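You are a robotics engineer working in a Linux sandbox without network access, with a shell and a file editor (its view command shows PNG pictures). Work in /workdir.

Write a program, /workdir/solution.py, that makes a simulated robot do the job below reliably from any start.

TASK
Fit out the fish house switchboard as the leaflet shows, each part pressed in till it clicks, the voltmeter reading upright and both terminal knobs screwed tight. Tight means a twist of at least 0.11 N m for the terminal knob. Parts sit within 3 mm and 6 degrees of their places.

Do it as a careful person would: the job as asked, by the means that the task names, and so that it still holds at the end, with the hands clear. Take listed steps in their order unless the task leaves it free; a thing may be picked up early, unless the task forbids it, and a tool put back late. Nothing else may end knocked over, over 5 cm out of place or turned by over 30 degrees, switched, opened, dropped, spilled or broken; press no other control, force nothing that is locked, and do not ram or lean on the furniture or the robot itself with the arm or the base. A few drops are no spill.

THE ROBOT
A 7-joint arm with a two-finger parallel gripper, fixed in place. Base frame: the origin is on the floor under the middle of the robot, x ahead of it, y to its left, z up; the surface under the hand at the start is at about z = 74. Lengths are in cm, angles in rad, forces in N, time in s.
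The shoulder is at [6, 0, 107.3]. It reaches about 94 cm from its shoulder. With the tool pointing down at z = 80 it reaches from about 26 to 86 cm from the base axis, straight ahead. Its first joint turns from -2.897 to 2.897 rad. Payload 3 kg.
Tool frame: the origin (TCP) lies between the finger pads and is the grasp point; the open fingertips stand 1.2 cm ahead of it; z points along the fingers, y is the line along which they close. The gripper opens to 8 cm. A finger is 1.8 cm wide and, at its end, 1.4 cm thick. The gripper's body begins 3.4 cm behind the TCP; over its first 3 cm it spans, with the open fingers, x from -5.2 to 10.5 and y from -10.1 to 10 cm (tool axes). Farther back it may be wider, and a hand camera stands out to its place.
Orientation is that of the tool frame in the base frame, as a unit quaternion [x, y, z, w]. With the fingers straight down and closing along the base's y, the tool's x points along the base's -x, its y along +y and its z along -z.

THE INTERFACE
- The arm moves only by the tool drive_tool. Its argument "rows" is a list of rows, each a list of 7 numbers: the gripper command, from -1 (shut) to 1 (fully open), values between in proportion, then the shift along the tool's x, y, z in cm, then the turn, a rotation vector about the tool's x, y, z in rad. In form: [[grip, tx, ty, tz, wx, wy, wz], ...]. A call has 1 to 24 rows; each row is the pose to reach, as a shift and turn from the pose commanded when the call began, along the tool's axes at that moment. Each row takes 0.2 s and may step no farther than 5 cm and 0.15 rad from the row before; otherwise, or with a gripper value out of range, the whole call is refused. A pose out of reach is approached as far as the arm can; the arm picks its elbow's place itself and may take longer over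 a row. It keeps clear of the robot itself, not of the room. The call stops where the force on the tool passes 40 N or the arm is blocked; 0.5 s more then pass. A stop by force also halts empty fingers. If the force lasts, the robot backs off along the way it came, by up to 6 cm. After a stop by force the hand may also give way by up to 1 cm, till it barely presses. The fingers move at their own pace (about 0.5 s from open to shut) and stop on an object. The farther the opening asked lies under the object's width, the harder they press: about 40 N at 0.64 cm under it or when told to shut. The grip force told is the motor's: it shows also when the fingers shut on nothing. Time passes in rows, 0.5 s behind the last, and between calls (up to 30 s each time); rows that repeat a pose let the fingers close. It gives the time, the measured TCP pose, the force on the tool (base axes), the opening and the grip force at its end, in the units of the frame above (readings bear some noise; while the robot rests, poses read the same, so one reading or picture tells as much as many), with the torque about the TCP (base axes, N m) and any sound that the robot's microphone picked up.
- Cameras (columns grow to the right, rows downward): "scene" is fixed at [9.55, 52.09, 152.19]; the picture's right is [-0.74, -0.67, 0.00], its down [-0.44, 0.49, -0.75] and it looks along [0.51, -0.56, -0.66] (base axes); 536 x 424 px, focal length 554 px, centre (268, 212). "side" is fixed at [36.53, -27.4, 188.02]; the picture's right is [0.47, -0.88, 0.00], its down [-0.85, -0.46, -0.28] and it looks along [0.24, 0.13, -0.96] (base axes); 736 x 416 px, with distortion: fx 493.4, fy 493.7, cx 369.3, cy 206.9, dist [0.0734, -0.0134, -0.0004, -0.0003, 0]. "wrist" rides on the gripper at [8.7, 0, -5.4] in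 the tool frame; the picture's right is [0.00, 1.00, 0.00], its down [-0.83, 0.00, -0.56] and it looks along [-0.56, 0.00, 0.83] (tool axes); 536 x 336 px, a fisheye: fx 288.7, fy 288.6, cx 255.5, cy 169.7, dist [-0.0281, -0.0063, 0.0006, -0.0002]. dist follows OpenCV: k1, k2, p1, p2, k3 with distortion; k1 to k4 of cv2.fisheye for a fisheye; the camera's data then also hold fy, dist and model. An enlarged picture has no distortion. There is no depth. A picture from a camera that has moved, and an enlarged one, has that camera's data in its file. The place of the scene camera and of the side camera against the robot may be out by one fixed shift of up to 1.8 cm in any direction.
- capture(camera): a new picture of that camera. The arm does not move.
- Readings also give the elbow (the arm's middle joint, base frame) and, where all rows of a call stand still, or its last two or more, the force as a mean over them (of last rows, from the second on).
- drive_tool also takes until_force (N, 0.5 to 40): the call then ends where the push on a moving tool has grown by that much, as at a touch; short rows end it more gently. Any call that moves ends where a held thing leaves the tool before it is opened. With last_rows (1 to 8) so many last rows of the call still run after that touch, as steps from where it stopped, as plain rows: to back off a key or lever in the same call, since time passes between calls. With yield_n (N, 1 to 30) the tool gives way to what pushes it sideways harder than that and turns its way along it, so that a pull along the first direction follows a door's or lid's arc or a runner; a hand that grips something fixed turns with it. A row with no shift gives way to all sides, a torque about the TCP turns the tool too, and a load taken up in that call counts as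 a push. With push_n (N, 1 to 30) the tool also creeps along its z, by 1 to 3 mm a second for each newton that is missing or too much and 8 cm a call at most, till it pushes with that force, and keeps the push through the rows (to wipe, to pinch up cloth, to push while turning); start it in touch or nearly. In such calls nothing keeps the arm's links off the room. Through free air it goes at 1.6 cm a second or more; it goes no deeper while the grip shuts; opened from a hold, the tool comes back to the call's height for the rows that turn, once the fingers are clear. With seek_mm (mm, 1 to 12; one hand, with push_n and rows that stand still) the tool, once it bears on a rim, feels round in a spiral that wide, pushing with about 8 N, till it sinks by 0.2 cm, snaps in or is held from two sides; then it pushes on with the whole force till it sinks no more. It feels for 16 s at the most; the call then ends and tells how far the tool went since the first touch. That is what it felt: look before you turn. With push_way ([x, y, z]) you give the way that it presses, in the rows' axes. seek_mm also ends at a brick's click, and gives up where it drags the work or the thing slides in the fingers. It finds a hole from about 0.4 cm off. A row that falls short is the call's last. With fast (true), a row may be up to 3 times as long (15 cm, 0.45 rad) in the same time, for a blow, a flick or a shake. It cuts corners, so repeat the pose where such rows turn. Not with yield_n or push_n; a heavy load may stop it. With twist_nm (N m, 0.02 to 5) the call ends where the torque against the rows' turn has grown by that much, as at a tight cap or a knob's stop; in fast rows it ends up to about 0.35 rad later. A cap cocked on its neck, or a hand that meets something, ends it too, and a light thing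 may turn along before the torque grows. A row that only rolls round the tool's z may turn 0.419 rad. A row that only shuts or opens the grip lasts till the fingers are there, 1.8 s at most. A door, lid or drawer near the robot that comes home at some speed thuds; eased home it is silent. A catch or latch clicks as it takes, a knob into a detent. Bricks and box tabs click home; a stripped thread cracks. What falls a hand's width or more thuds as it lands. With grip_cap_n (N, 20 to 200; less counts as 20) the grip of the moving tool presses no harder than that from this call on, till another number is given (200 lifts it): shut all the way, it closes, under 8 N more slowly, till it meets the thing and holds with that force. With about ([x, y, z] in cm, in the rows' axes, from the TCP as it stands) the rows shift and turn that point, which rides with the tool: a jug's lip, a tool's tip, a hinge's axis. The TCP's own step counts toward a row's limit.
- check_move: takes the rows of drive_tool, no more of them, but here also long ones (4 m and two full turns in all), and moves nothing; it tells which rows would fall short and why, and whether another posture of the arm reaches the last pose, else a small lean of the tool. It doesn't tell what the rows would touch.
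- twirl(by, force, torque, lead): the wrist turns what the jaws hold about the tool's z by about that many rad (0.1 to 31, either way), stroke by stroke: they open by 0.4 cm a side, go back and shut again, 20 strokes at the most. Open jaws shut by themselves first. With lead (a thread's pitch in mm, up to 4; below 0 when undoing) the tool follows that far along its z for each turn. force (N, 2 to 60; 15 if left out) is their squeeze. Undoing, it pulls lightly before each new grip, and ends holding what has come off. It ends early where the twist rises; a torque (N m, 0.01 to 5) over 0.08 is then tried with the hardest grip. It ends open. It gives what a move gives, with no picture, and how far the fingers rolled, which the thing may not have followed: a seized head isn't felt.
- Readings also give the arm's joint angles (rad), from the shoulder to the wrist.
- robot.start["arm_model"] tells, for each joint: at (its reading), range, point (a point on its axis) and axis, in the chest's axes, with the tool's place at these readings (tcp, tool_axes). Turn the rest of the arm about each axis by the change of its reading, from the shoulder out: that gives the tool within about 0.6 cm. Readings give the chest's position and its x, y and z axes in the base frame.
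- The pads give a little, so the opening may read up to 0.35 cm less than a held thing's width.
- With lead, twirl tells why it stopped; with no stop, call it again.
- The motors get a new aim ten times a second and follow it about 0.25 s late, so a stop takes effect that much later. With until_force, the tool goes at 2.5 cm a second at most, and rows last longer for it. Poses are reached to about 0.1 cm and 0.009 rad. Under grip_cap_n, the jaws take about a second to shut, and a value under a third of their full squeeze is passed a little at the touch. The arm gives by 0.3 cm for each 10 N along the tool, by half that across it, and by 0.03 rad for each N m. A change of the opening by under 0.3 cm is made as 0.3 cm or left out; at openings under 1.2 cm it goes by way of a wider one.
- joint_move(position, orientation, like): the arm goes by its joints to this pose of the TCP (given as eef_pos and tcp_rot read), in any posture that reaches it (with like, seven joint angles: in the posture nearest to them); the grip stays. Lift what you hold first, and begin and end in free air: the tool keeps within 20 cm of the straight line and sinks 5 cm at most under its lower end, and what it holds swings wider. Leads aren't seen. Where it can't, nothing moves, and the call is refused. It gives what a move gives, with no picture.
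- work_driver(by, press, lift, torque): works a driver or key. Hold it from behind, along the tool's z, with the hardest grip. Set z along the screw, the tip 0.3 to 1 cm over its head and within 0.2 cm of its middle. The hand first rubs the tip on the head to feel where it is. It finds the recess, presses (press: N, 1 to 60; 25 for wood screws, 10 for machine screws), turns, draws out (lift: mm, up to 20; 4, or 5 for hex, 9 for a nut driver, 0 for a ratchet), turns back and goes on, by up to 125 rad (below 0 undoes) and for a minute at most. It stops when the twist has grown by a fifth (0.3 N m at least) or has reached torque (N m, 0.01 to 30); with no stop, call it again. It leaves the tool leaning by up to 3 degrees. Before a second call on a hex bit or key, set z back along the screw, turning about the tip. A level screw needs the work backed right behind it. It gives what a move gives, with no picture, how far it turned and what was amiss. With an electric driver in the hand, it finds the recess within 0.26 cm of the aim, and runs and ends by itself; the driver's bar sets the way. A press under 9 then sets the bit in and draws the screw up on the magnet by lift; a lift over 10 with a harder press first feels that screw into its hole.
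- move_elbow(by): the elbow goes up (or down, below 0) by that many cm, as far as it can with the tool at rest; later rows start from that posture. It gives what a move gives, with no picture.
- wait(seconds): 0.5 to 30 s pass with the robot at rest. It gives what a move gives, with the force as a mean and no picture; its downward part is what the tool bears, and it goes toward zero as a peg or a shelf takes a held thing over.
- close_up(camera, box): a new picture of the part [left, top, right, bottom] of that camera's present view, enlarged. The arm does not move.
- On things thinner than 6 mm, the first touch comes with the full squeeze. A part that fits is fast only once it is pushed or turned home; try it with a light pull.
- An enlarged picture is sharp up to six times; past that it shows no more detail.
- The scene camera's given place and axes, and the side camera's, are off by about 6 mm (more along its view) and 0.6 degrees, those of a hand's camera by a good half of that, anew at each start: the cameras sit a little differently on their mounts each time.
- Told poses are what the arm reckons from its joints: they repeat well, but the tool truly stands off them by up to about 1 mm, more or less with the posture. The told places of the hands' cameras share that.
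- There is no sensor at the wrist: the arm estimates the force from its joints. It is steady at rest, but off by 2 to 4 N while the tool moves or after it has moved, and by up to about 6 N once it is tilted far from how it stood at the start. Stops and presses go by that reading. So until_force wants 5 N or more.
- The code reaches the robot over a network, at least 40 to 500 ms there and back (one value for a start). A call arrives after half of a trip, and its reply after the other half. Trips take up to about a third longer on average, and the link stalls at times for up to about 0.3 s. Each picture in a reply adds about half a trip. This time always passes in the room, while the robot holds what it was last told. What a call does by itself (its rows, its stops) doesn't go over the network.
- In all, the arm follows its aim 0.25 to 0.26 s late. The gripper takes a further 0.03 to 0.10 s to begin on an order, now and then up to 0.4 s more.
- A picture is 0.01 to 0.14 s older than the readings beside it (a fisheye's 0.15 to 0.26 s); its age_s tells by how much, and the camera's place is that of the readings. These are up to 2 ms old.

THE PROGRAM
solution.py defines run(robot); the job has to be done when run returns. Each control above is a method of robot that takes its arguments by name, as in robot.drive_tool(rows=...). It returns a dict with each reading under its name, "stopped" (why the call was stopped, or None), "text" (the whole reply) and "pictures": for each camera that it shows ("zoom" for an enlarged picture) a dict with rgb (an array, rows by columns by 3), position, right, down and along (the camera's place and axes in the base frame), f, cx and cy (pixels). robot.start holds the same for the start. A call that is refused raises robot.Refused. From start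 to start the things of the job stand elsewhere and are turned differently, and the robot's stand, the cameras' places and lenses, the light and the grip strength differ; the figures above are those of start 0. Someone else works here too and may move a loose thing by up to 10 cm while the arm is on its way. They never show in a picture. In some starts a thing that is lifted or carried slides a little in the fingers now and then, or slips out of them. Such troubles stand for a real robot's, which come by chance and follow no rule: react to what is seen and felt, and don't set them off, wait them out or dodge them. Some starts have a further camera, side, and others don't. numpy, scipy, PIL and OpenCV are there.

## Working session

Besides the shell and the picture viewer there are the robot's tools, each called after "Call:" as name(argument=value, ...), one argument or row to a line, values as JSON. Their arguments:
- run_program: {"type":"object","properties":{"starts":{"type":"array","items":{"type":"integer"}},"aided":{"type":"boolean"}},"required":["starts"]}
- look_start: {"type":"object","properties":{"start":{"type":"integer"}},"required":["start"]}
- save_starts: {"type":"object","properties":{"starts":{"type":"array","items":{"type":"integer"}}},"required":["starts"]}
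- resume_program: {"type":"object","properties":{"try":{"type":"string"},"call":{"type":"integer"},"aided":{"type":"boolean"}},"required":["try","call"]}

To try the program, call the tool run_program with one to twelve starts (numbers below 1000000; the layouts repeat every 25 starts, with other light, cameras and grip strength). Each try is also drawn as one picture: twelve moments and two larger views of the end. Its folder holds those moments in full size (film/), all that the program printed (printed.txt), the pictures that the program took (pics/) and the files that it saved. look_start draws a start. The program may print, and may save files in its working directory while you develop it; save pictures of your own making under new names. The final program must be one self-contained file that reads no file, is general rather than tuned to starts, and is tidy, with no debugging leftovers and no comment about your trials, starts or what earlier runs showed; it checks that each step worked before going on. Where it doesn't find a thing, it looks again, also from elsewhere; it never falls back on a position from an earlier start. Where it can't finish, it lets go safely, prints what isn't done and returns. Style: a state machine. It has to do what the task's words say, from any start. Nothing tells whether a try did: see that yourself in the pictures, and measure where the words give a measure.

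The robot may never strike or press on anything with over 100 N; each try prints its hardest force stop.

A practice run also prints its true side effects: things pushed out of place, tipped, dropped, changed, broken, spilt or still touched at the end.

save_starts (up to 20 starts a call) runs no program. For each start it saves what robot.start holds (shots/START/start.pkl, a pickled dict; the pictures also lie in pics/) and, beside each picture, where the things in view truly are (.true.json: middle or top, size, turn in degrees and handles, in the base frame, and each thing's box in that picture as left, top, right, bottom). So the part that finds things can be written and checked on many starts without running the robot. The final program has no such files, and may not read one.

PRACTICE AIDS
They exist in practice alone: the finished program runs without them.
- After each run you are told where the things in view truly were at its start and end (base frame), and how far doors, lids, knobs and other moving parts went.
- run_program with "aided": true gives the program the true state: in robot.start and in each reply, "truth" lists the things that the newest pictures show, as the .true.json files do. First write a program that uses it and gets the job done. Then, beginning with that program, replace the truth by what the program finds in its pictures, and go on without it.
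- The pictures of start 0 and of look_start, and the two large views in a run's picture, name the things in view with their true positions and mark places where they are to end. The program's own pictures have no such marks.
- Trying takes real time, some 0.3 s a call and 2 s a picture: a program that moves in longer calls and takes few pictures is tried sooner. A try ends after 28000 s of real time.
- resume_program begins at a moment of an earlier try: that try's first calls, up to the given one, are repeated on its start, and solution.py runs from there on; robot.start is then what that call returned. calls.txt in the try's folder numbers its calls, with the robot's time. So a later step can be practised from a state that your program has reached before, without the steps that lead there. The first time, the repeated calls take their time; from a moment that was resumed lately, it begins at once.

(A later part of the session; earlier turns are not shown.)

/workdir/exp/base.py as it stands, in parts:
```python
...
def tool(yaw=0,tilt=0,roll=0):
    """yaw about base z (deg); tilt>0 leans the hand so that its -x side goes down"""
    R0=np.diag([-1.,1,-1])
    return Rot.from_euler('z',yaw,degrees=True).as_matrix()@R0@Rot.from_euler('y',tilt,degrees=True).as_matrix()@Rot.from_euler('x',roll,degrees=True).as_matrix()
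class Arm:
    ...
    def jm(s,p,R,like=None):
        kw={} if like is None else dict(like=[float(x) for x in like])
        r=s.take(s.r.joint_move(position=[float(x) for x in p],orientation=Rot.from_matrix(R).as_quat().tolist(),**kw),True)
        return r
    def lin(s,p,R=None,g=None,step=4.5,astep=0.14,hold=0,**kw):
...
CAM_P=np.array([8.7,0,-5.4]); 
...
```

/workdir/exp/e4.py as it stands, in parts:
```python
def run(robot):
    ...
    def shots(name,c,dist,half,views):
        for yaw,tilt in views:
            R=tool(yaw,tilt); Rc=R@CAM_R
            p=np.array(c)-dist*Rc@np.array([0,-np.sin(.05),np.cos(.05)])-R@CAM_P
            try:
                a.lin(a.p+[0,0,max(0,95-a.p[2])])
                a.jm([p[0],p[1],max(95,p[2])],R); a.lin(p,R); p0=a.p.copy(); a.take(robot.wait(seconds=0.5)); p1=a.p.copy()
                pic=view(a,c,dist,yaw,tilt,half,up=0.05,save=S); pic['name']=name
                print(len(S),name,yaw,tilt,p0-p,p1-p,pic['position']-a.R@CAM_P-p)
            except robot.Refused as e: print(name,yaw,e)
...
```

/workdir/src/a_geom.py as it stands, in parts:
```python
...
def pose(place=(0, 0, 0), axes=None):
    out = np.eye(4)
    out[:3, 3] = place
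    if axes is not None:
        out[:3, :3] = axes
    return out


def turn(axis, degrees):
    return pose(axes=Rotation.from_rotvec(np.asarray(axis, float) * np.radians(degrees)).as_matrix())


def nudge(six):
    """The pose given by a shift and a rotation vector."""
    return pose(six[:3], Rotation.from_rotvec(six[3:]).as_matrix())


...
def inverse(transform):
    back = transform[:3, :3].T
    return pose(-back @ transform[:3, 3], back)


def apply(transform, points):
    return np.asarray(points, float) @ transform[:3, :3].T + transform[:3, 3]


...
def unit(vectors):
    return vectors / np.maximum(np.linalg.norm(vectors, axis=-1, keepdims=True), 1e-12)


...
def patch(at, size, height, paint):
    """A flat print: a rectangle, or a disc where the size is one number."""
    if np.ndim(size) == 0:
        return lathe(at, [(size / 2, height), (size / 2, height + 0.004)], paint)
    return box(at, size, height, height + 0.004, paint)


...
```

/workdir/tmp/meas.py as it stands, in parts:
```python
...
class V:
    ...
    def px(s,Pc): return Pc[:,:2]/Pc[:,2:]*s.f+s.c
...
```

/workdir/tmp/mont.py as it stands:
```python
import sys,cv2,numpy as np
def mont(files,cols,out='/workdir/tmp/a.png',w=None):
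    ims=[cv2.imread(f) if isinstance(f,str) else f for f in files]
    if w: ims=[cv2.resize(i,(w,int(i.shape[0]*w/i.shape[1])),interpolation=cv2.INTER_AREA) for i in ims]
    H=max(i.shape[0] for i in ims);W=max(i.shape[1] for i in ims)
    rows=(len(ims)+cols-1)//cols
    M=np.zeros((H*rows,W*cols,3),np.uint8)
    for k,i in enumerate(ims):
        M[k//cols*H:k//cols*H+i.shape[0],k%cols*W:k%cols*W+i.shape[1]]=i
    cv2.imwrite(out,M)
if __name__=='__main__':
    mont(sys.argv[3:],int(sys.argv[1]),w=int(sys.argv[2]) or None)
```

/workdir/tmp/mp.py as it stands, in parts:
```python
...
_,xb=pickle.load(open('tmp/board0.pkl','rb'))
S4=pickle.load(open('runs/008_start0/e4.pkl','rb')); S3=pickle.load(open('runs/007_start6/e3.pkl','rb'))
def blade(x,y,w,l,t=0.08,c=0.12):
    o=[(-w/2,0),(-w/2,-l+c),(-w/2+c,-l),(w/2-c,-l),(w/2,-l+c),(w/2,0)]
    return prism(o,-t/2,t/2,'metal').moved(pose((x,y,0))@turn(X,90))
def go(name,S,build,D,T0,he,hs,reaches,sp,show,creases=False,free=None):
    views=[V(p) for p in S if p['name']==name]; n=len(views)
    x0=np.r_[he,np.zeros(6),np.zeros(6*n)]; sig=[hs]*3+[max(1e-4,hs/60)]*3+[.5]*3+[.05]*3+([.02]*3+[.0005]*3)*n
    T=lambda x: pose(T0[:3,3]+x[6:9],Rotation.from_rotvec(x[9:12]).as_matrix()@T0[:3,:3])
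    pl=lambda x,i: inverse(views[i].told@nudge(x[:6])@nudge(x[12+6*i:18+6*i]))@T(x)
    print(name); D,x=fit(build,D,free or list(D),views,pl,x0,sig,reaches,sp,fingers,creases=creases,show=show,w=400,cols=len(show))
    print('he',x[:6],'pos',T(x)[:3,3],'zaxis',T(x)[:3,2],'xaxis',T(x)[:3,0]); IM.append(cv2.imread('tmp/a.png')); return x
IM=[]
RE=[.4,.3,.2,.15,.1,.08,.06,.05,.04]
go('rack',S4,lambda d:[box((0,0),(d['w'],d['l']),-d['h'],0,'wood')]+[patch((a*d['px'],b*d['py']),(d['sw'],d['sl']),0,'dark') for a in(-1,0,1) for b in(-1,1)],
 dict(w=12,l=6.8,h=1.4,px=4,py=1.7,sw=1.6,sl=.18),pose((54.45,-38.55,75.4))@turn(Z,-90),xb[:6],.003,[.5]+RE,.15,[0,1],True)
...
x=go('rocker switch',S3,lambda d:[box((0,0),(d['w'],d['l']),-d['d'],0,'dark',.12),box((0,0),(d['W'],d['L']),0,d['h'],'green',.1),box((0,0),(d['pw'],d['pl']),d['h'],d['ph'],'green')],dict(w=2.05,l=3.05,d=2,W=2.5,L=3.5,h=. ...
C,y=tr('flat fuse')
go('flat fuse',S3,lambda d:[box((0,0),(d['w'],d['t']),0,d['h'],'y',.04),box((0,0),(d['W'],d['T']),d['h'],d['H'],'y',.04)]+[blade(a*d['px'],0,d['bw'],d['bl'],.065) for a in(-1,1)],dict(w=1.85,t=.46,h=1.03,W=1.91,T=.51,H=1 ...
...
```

View /workdir/tmp/a.png

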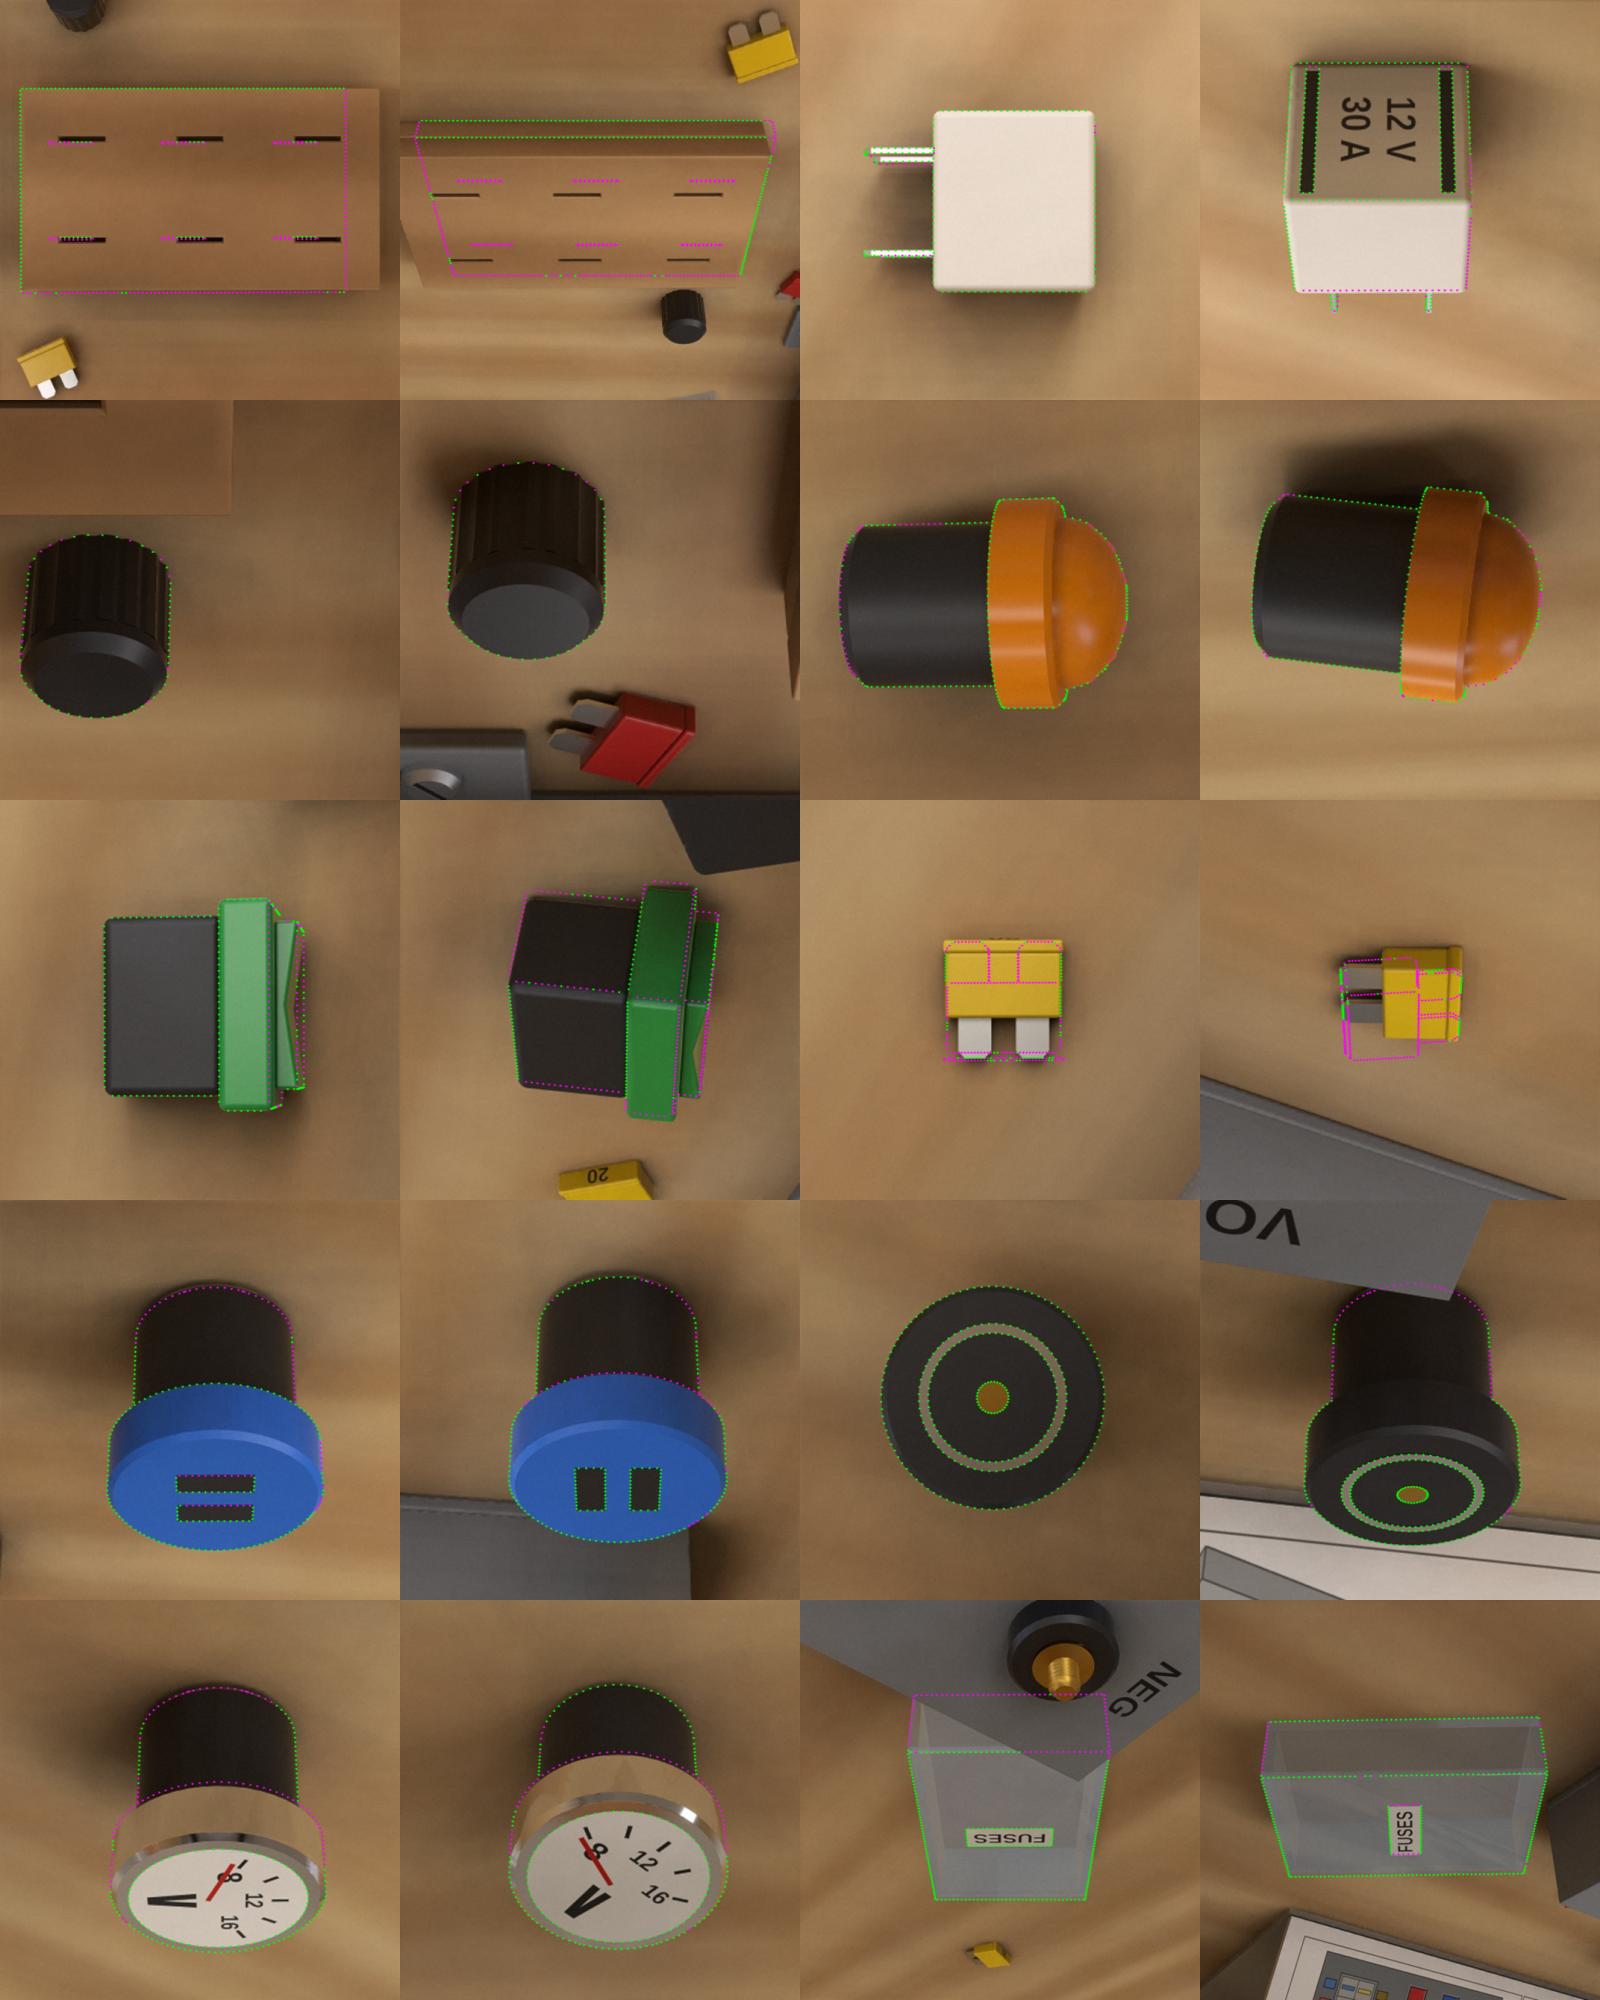

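```bash
cd /workdir
python3 - <<'E'
src=open('/workdir/tmp/mp.py').read()
head=src[:src.index("go('rack'")]
exec(head)
p=[p for p in S4 if p['name']=='rack']
def tri(obs):
    A=0;b=0
    for v,u,w in obs:
        C=v.told@nudge(xb[:6]); d=unit(C[:3,:3]@np.r_[(np.array([u,w])-v.c)/v.f,1]);Q=np.eye(3)-np.outer(d,d);A=A+Q;b=b+Q@C[:3,3]
    return np.linalg.solve(A,b)
v0,v1=V(p[0]),V(p[1]); k=536/400
c=tri([(v0,200*k,139*k),(v1,183*k,260*k)]);d=tri([(v0,200*k,239*k),(v1,178*k,195*k)]);e=tri([(v0,82*k,239*k),(v1,299*k,195*k)])
print(c,d,e)
go('rack',S4,lambda d:[box((0,0),(d['w'],d['l']),-d['h'],0,'wood')]+[patch((a*d['px'],b*d['py']),(d['sw'],d['sl']),0,'dark') for a in(-1,0,1) for b in(-1,1)],
 dict(w=12.6,l=7.1,h=1.8,px=4.2,py=1.8,sw=1.65,sl=.2),pose((c+d)/2)@turn(Z,-90),xb[:6],.003,[.2,.1,.08,.06,.05,.04,.04],.15,[0,1],True)
def tr(name): 
    t=[p for p in S3 if p['name']==name][0]['truth']; return pose(t['centre']),t['yaw']
C,y=tr('flat fuse')
go('flat fuse',S3,lambda d:[box((0,0),(d['w'],d['t']),0,d['h'],'y',.04),box((0,0),(d['W'],d['T']),d['h'],d['H'],'y',.04)]+[blade(a*d['px'],0,d['bw'],d['bl'],.065) for a in(-1,1)],dict(w=1.85,t=.46,h=1.03,W=1.91,T=.51,H=1.23,px=.465,bw=.52,bl=.65),C@turn(Z,y)@turn(X,89)@pose((0,0,-.3)),np.array([-.08,-.12,.13,0,-.001,.001]),.02,RE[3:],.05,[0,3],True)
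mont(IM,2)
# leaflet from start-0 fixed cameras, relative to the board
import json
def cam(f):
    q=json.load(open(f)); return q
def ray(q,u,v): return np.array(q['position']),unit(np.array(q['along'])+np.array(q['right'])*(u-q['cx'])/q['f']+np.array(q['down'])*(v-q['cy'])/q['f'])
A_,B_=cam('runs/003_start0/pics/001_zoom.json'),cam('runs/003_start0/pics/006_zoom.json')
def t2(a,b):
    A=0;bb=0
    for c,d in (ray(A_,*a),ray(B_,*b)): Q=np.eye(3)-np.outer(d,d);A=A+Q;bb=bb+Q@c
    return np.linalg.solve(A,bb)
print('BL',t2((197,424),(124,238)),'BR',t2((470,256),(459,403)),'TR',t2((378,14),(599,174)),'TL',t2((60,143),(186,-12)))
E
```

```text
[ 56.742 -38.862  75.771] [ 53.177 -38.911  75.743] [ 53.176 -34.71   75.749]
rack
n 1792 median |r| cm 0.0048
w=12.805(12) l=7.186(8) h=1.805(9) px=4.204(14) py=1.799(3) sw=1.638(22) sl=0.172(6)
he [ 0.424  0.016 -0.164 -0.001 -0.001  0.001] pos [ 54.969 -38.94   75.758] zaxis [-0.002 -0.     1.   ] xaxis [ 0.001 -1.    -0.   ]
flat fuse
n 1730 median |r| cm 0.006
w=1.829(10) t=0.452(12) h=1.005(7) W=1.883(23) T=0.487(16) H=1.230(6) px=0.464(4) bw=0.531(8) bl=0.662(9)
he [-0.064 -0.09   0.132 -0.    -0.001  0.001] pos [50.584  8.077 74.001] zaxis [-0.561  0.827  0.018] xaxis [-0.828 -0.561 -0.005]
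BL [84.908  5.972 73.466] BR [ 84.693 -36.442  73.065] TR [ 99.277 -36.499  99.957] TL [ 99.324   5.738 100.331]
```

View /workdir/tmp/a.png

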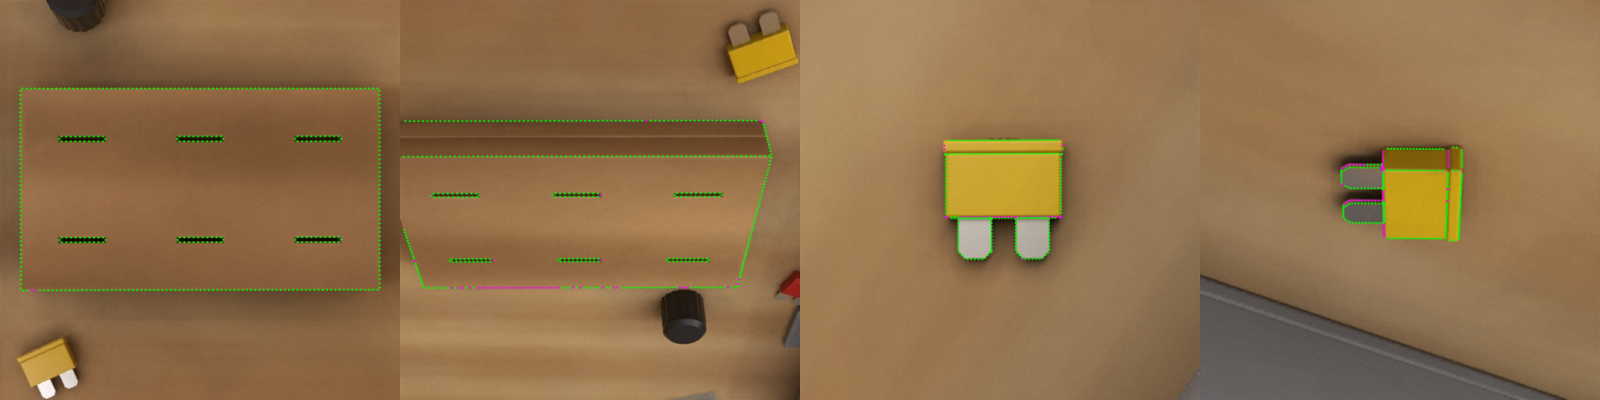

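```bash
cd /workdir
python3 - <<'E'
import json,numpy as np
def ln(f,u,v):
    q=json.load(open(f)); d=np.array(q['along'])+np.array(q['right'])*(u-q['cx'])/q['f']+np.array(q['down'])*(v-q['cy'])/q['f']
    return np.array(q['position'])[[0,2]],d[[0,2]]
def ix(a,b):
    t=np.linalg.solve(np.c_[a[1],-b[1]],b[0]-a[0]); return a[0]+t[0]*a[1]
print('shelf front',ix(ln('/workdir/runs/003_start0/pics/001_zoom.json',40,12),ln('/workdir/runs/003_start0/pics/006_zoom.json',600,88)))
print('wall foot',ix(ln('/workdir/start0/pics/000_scene.json',40,205),ln('/workdir/runs/003_start0/pics/006_zoom.json',650,300)))
E
cat > src/d_arm.py <<'E'
# ---------------------------------------------------------------- the arm's kinematics

TOOL_DOWN = np.diag([-1.0, 1.0, -1.0])


def swing_and_twist(axes):
    """Splits tool axes into a lean from straight down (rotation vectors) and a heading (rad)."""
    axes = np.asarray(axes).reshape(-1, 3, 3)
    along = axes[:, :, 2]
    swing = unit(np.cross(-Z, along)) * np.arccos(np.clip(-along[:, 2], -1, 1))[:, None]
    level = Rotation.from_rotvec(-swing).as_matrix() @ axes
    return swing, np.arctan2(-level[:, 1, 0], -level[:, 0, 0])


def tool_axes(swing, twist):
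    return (Rotation.from_rotvec(swing) * Rotation.from_rotvec(np.outer(twist, Z))).as_matrix() @ TOOL_DOWN


def poses_from(places, axes):
    out = np.tile(np.eye(4), (len(places), 1, 1))
    out[:, :3, 3], out[:, :3, :3] = places, axes
    return out


class Kinematics:
    """Forward and inverse kinematics for many poses at once."""

    def __init__(self, start):
        model = start["arm_model"]
        chest = pose(start["chest position"], np.transpose(start["chest axes"]))
        self.at = np.array(model["at"])
        self.low, self.high = np.transpose(model["range"])
        self.points = apply(chest, model["point"])
        self.axes = unit(np.array(model["axis"]) @ chest[:3, :3].T)
        self.tool = chest @ pose(model["tcp"], np.transpose(model["tool_axes"]))
        self.shoulder = self.points[0]
        self.skew = np.array([np.cross(np.eye(3), axis) for axis in self.axes])

    def forward(self, joints):
        """Tool poses, and each joint's point and axis."""
        count = len(joints)
        turned, shift = np.tile(np.eye(3), (count, 1, 1)), np.zeros((count, 3))
        points, axes = np.zeros((2, count, 7, 3))
        for j, skew in enumerate(self.skew):
            points[:, j], axes[:, j] = turned @ self.points[j] + shift, turned @ self.axes[j]
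            angle = (joints[:, j] - self.at[j])[:, None, None]
            turned = turned @ (np.eye(3) + np.sin(angle) * skew + (1 - np.cos(angle)) * (skew @ skew))
            shift = points[:, j] - turned @ self.points[j]
        return poses_from(shift, turned) @ self.tool, points, axes

    def bearing(self, places):
        offset = np.asarray(places).reshape(-1, 3) - self.shoulder
        return np.arctan2(offset[:, 1], offset[:, 0])

    def roll_for(self, targets):
        """The last joint's angle that goes with each pose's heading, within that joint's range."""
        middle = (self.low[6] + self.high[6]) / 2
        roll = self.bearing(targets[:, :3, 3]) - swing_and_twist(targets[:, :3, :3])[1]
        return (roll - middle + np.pi) % (2 * np.pi) - np.pi + middle

    def solve(self, targets, rolls=None, spare=0.1):
        """Elbow-up joint angles for the poses, and whether each one is reached."""
        targets = np.asarray(targets).reshape(-1, 4, 4)
        joints = np.tile([0, 0.4, 0, 1.6, 0, 1.1, 0], (len(targets), 1))
        joints[:, 0] = self.bearing(targets[:, :3, 3])
        joints[:, 6] = self.roll_for(targets) if rolls is None else rolls
        low, high = self.low + spare, self.high - spare
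        low[3] = 0.5
        joints = np.clip(joints, low, high)
        for step in range(45):
            tools, points, axes = self.forward(joints)
            miss = np.c_[(targets[:, :3, 3] - tools[:, :3, 3]) / 30,
                         Rotation.from_matrix(targets[:, :3, :3] @ tools[:, :3, :3].transpose(0, 2, 1)).as_rotvec()]
            jacobian = np.concatenate([np.cross(axes, tools[:, None, :3, 3] - points) / 30, axes], 2)
            free = np.where((joints <= low) | (joints >= high), 0.05, 1.0)[:, :, None]
            ease = np.zeros_like(joints)
            ease[:, 2] = -0.3 * joints[:, 2] * (step < 25)
            wanted = miss - (ease[:, :, None] * jacobian).sum(1)
            normal = jacobian.transpose(0, 2, 1) @ (free * jacobian) + (2e-2 if step < 15 else 1e-3) * np.eye(6)
            change = ((free * jacobian) @ np.linalg.solve(normal, wanted[:, :, None]))[:, :, 0] + ease
            joints = np.clip(joints + change * np.minimum(1, 0.3 / np.abs(change).max(1, initial=1e-9))[:, None],
                             low, high)
        reached = (np.linalg.norm(miss[:, :3], axis=1) < 0.12 / 30) & (np.linalg.norm(miss[:, 3:], axis=1) < 0.01)
        return joints, reached

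    def links(self, joints):
        """Balls that cover the forearm and the wrist: their middles and radii."""
        tools, points, axes = self.forward(joints)
        elbow, wrist, across, along = points[:, 3], points[:, 5], axes[:, 5], tools[:, :3, 2]
        middles = [wrist + (elbow - wrist) * share for share in (0.2, 0.4, 0.7)]
        middles += [wrist + across * side for side in (-7, 0, 7)]
        middles += [tools[:, :3, 3] - along * back for back in (15, 21)]
        return np.stack(middles, 1), np.array([5.5, 6.0, 6.5, 5.0, 5.2, 5.0, 5.0, 5.5])


E
cat > exp/e5.py <<'E'
def run(robot):
    a=Arm(robot); S=[]; K=Kinematics(robot.start)
    def go(cam_r,az,z,yaw,tilt):
        R=tool(az+yaw,tilt); c=np.array([6+cam_r*np.cos(np.radians(az)),cam_r*np.sin(np.radians(az)),z]); p=c-R@CAM_P
        q,ok=K.solve(pose(p,R))
        if go.first: a.lin(a.p+[0,0,max(0,103-a.p[2])]); a.jm(p,R,like=q[0]); go.first=False
        else: a.lin(p,R)
        if a.last['stopped'] or not ok[0]: print(az,ok,q[0],a.last['joint angles'],a.last['stopped'])
        r=robot.close_up(camera='wrist',box=[55,0,456,320]); pic=dict(r['pictures']['zoom']); S.append(pic)
    go.first=True
    for az in (-56,-28,0,28,56): go(30,az,113,0,15)
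    go.first=True
    for az in (52,26,0,-26,-52): go(63,az,112,180,42)
    pickle.dump(S,open('e5.pkl','wb'))
E
cat src/a_geom.py src/d_arm.py exp/base.py exp/e5.py > solution.py
```

```text
shelf front [ 97.32979318 113.37836736]
wall foot [104.93628026  76.42852024]
```

Call:
run_program(
  starts=[1,2],
)

```text
start 1: the program ran to its end; ended at 27 s after 22 calls; force stops 0; side effects: none; picture: runs/009_start1/film.png
truly, at the start (base frame, cm): flat fuse middle [60.1, -34.9, 74.2], turned 24.0 degrees; flat fuse middle [67.1, -10.4, 74.2], turned -131.0 degrees; flat fuse middle [47.9, -9.9, 74.2], turned -61.0 degrees; flat fuse middle [76.5, -1.5, 74.2], turned 57.0 degrees; flat fuse middle [48.1, 6.5, 74.2], turned -35.0 degrees; flat fuse middle [74.1, -13.4, 74.2], turned -121.0 degrees; fuse cover middle [46.0, -1.8, 75.2], turned 21.0 degrees; cube relay middle [35.5, 27.1, 75.4], turned -123.0 degrees; cube relay middle [48.6, 11.5, 75.4], turned 24.0 degrees; rocker switch middle [73.1, 48.0, 75.2], turned -75.0 degrees; rocker switch middle [73.0, 30.0, 75.2], turned 4.0 degrees; rocker switch middle [48.5, 17.0, 75.2], turned 9.0 degrees; voltmeter middle [80.3, 39.7, 75.8], turned 154.0 degrees; usb charger middle [42.8, 35.1, 75.8], turned 167.0 degrees; power outlet middle [52.5, 32.1, 75.8], turned -92.0 degrees; dome lamp middle [76.7, 10.1, 75.7], turned 99.0 degrees
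truly, at the end (base frame, cm): flat fuse middle [60.1, -34.9, 74.2], turned 24.0 degrees; flat fuse middle [67.1, -10.4, 74.2], turned -131.0 degrees; flat fuse middle [47.9, -9.9, 74.2], turned -61.0 degrees; flat fuse middle [76.5, -1.5, 74.2], turned 57.0 degrees; flat fuse middle [48.1, 6.5, 74.2], turned -35.0 degrees; flat fuse middle [74.1, -13.4, 74.2], turned -121.0 degrees; fuse cover middle [46.0, -1.8, 75.2], turned 21.0 degrees; cube relay middle [35.5, 27.1, 75.4], turned -123.0 degrees; cube relay middle [48.6, 11.5, 75.4], turned 24.0 degrees; rocker switch middle [73.1, 48.0, 75.2], turned -75.0 degrees; rocker switch middle [73.0, 30.0, 75.2], turned 4.0 degrees; rocker switch middle [48.5, 17.0, 75.2], turned 9.0 degrees; voltmeter middle [80.3, 39.7, 75.8], turned 154.0 degrees; usb charger middle [42.8, 35.1, 75.8], turned 167.0 degrees; power outlet middle [52.5, 32.1, 75.8], turned -92.0 degrees; dome lamp middle [76.7, 10.1, 75.7], turned 99.0 degrees

start 2: the program ran to its end; ended at 30 s after 22 calls; force stops 0; side effects: none; picture: runs/009_start2/film.png
truly, at the start (base frame, cm): flat fuse middle [85.0, -4.1, 74.2], turned -128.0 degrees; flat fuse middle [52.6, -22.1, 74.2], turned -172.0 degrees; flat fuse middle [55.1, 3.3, 74.2], turned 25.0 degrees; flat fuse middle [48.2, 18.7, 74.2], turned -32.0 degrees; flat fuse middle [67.0, -3.7, 74.2], turned 177.0 degrees; flat fuse middle [75.9, -3.8, 74.2], turned 106.0 degrees; fuse cover middle [48.3, -9.4, 75.2], turned -145.0 degrees; cube relay middle [69.8, 44.3, 75.4], turned -81.0 degrees; cube relay middle [52.2, 58.1, 75.4], turned 179.0 degrees; rocker switch middle [82.8, 27.7, 75.2], turned -97.0 degrees; rocker switch middle [58.4, 51.1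, 75.2], turned -42.0 degrees; rocker switch middle [63.0, 38.1, 75.2], turned -162.0 degrees; voltmeter middle [78.7, 44.1, 75.8], turned -150.0 degrees; usb charger middle [47.4, 49.7, 75.8], turned 56.0 degrees; power outlet middle [53.6, 24.6, 75.8], turned 39.0 degrees; dome lamp middle [72.3, 59.6, 75.7], turned -11.0 degrees
truly, at the end (base frame, cm): flat fuse middle [85.0, -4.1, 74.2], turned -128.0 degrees; flat fuse middle [52.6, -22.1, 74.2], turned -172.0 degrees; flat fuse middle [55.1, 3.3, 74.2], turned 25.0 degrees; flat fuse middle [48.2, 18.7, 74.2], turned -32.0 degrees; flat fuse middle [67.0, -3.7, 74.2], turned 177.0 degrees; flat fuse middle [75.9, -3.8, 74.2], turned 106.0 degrees; fuse cover middle [48.3, -9.4, 75.2], turned -145.0 degrees; cube relay middle [69.8, 44.3, 75.4], turned -81.0 degrees; cube relay middle [52.2, 58.1, 75.4], turned 179.0 degrees; rocker switch middle [82.8, 27.7, 75.2], turned -97.0 degrees; rocker switch middle [58.4, 51.1, 75.2], turned -42.0 degrees; rocker switch middle [63.0, 38.1, 75.2], turned -162.0 degrees; voltmeter middle [78.7, 44.1, 75.8], turned -150.0 degrees; usb charger middle [47.4, 49.7, 75.8], turned 56.0 degrees; power outlet middle [53.6, 24.6, 75.8], turned 39.0 degrees; dome lamp middle [72.3, 59.6, 75.7], turned -11.0 degrees
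```

```bash
cd /workdir; d=$(ls -d runs/* | tail -1); echo $d; cat $d/printed.txt; python3 -c "
import pickle;S=pickle.load(open('$d/e5.pkl','rb'));print({k:(v.shape if k=='rgb' else v) for k,v in S[0].items()})"; python3 tmp/mont.py 5 320 $(ls $d/pics/*zoom.png)
```

```text
runs/009_start2
{'position': array([ 22.79, -24.99, 112.93]), 'right': array([0.8269, 0.5624, 0.002 ]), 'down': array([ 0.5311, -0.7821,  0.3259]), 'along': array([ 0.1848, -0.2683, -0.9454]), 'f': 257.9, 'cx': 267.8, 'cy': 285.5, 'age_s': 0.231, 'rgb': (536, 536, 3)}
```

View /workdir/tmp/a.png

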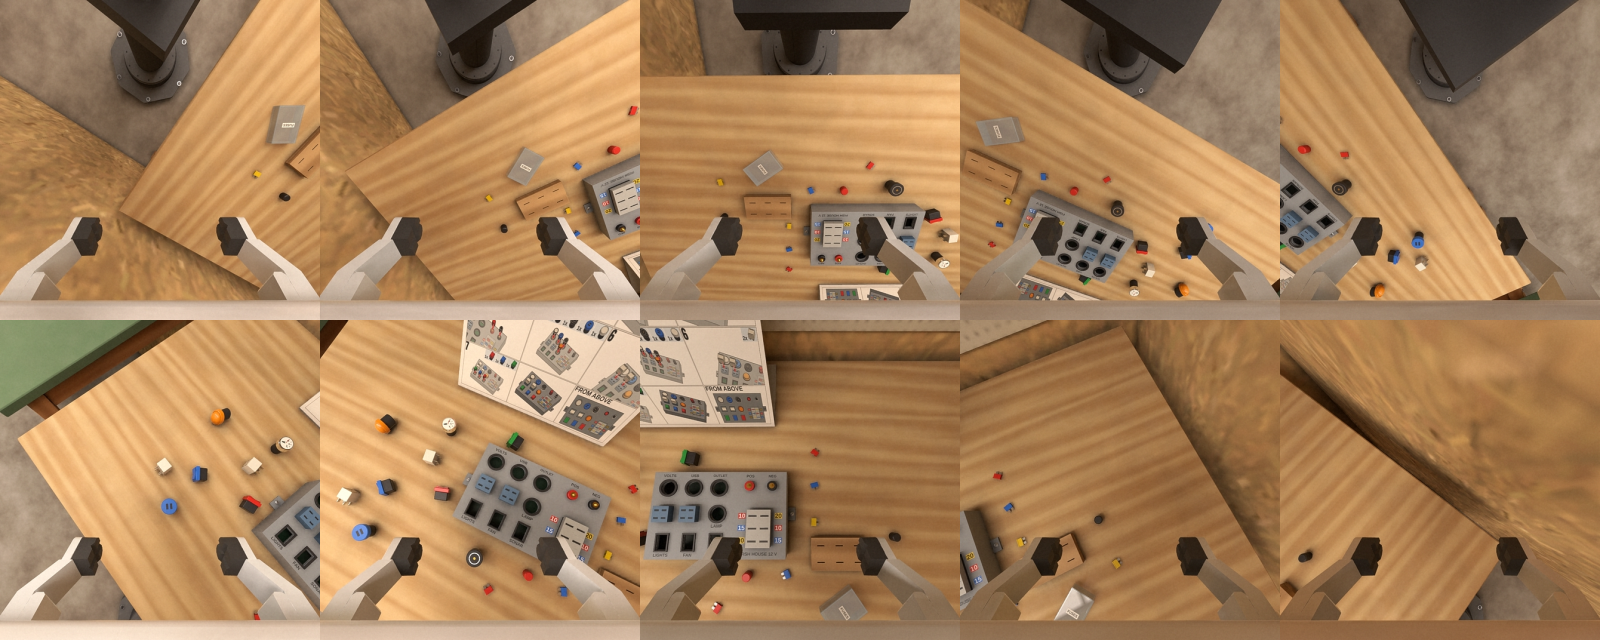

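```bash
cd /workdir
python3 - <<'E'
exec(open('/workdir/tmp/meas.py').read())
S3=pickle.load(open('runs/007_start6/e3.pkl','rb'))
he=np.array([-0.082,-0.131,0.119,0,-0.001,0.001])
ims=[]
for name,T,half in (('voltmeter',pose((78.053,47.021,77.45))@turn(Z,42.5),2),('fuse cover',pose((75.306,-12.215,76.163))@turn(Z,-142.2),2)):
    v=V([p for p in S3 if p['name']==name][-1])
    g=np.arange(-half,half,0.01); xx,yy=np.meshgrid(g,-g); P=np.c_[xx.ravel(),yy.ravel(),0*xx.ravel()]
    uv=v.px(apply(inverse(v.told@nudge(he))@T,P)).reshape(*xx.shape,2).astype(np.float32)
    ims.append(cv2.remap(v.p['rgb'][:,:,::-1],uv[...,0],uv[...,1],cv2.INTER_LINEAR))
mont(ims,2)
E
```

```text
(no output)
```

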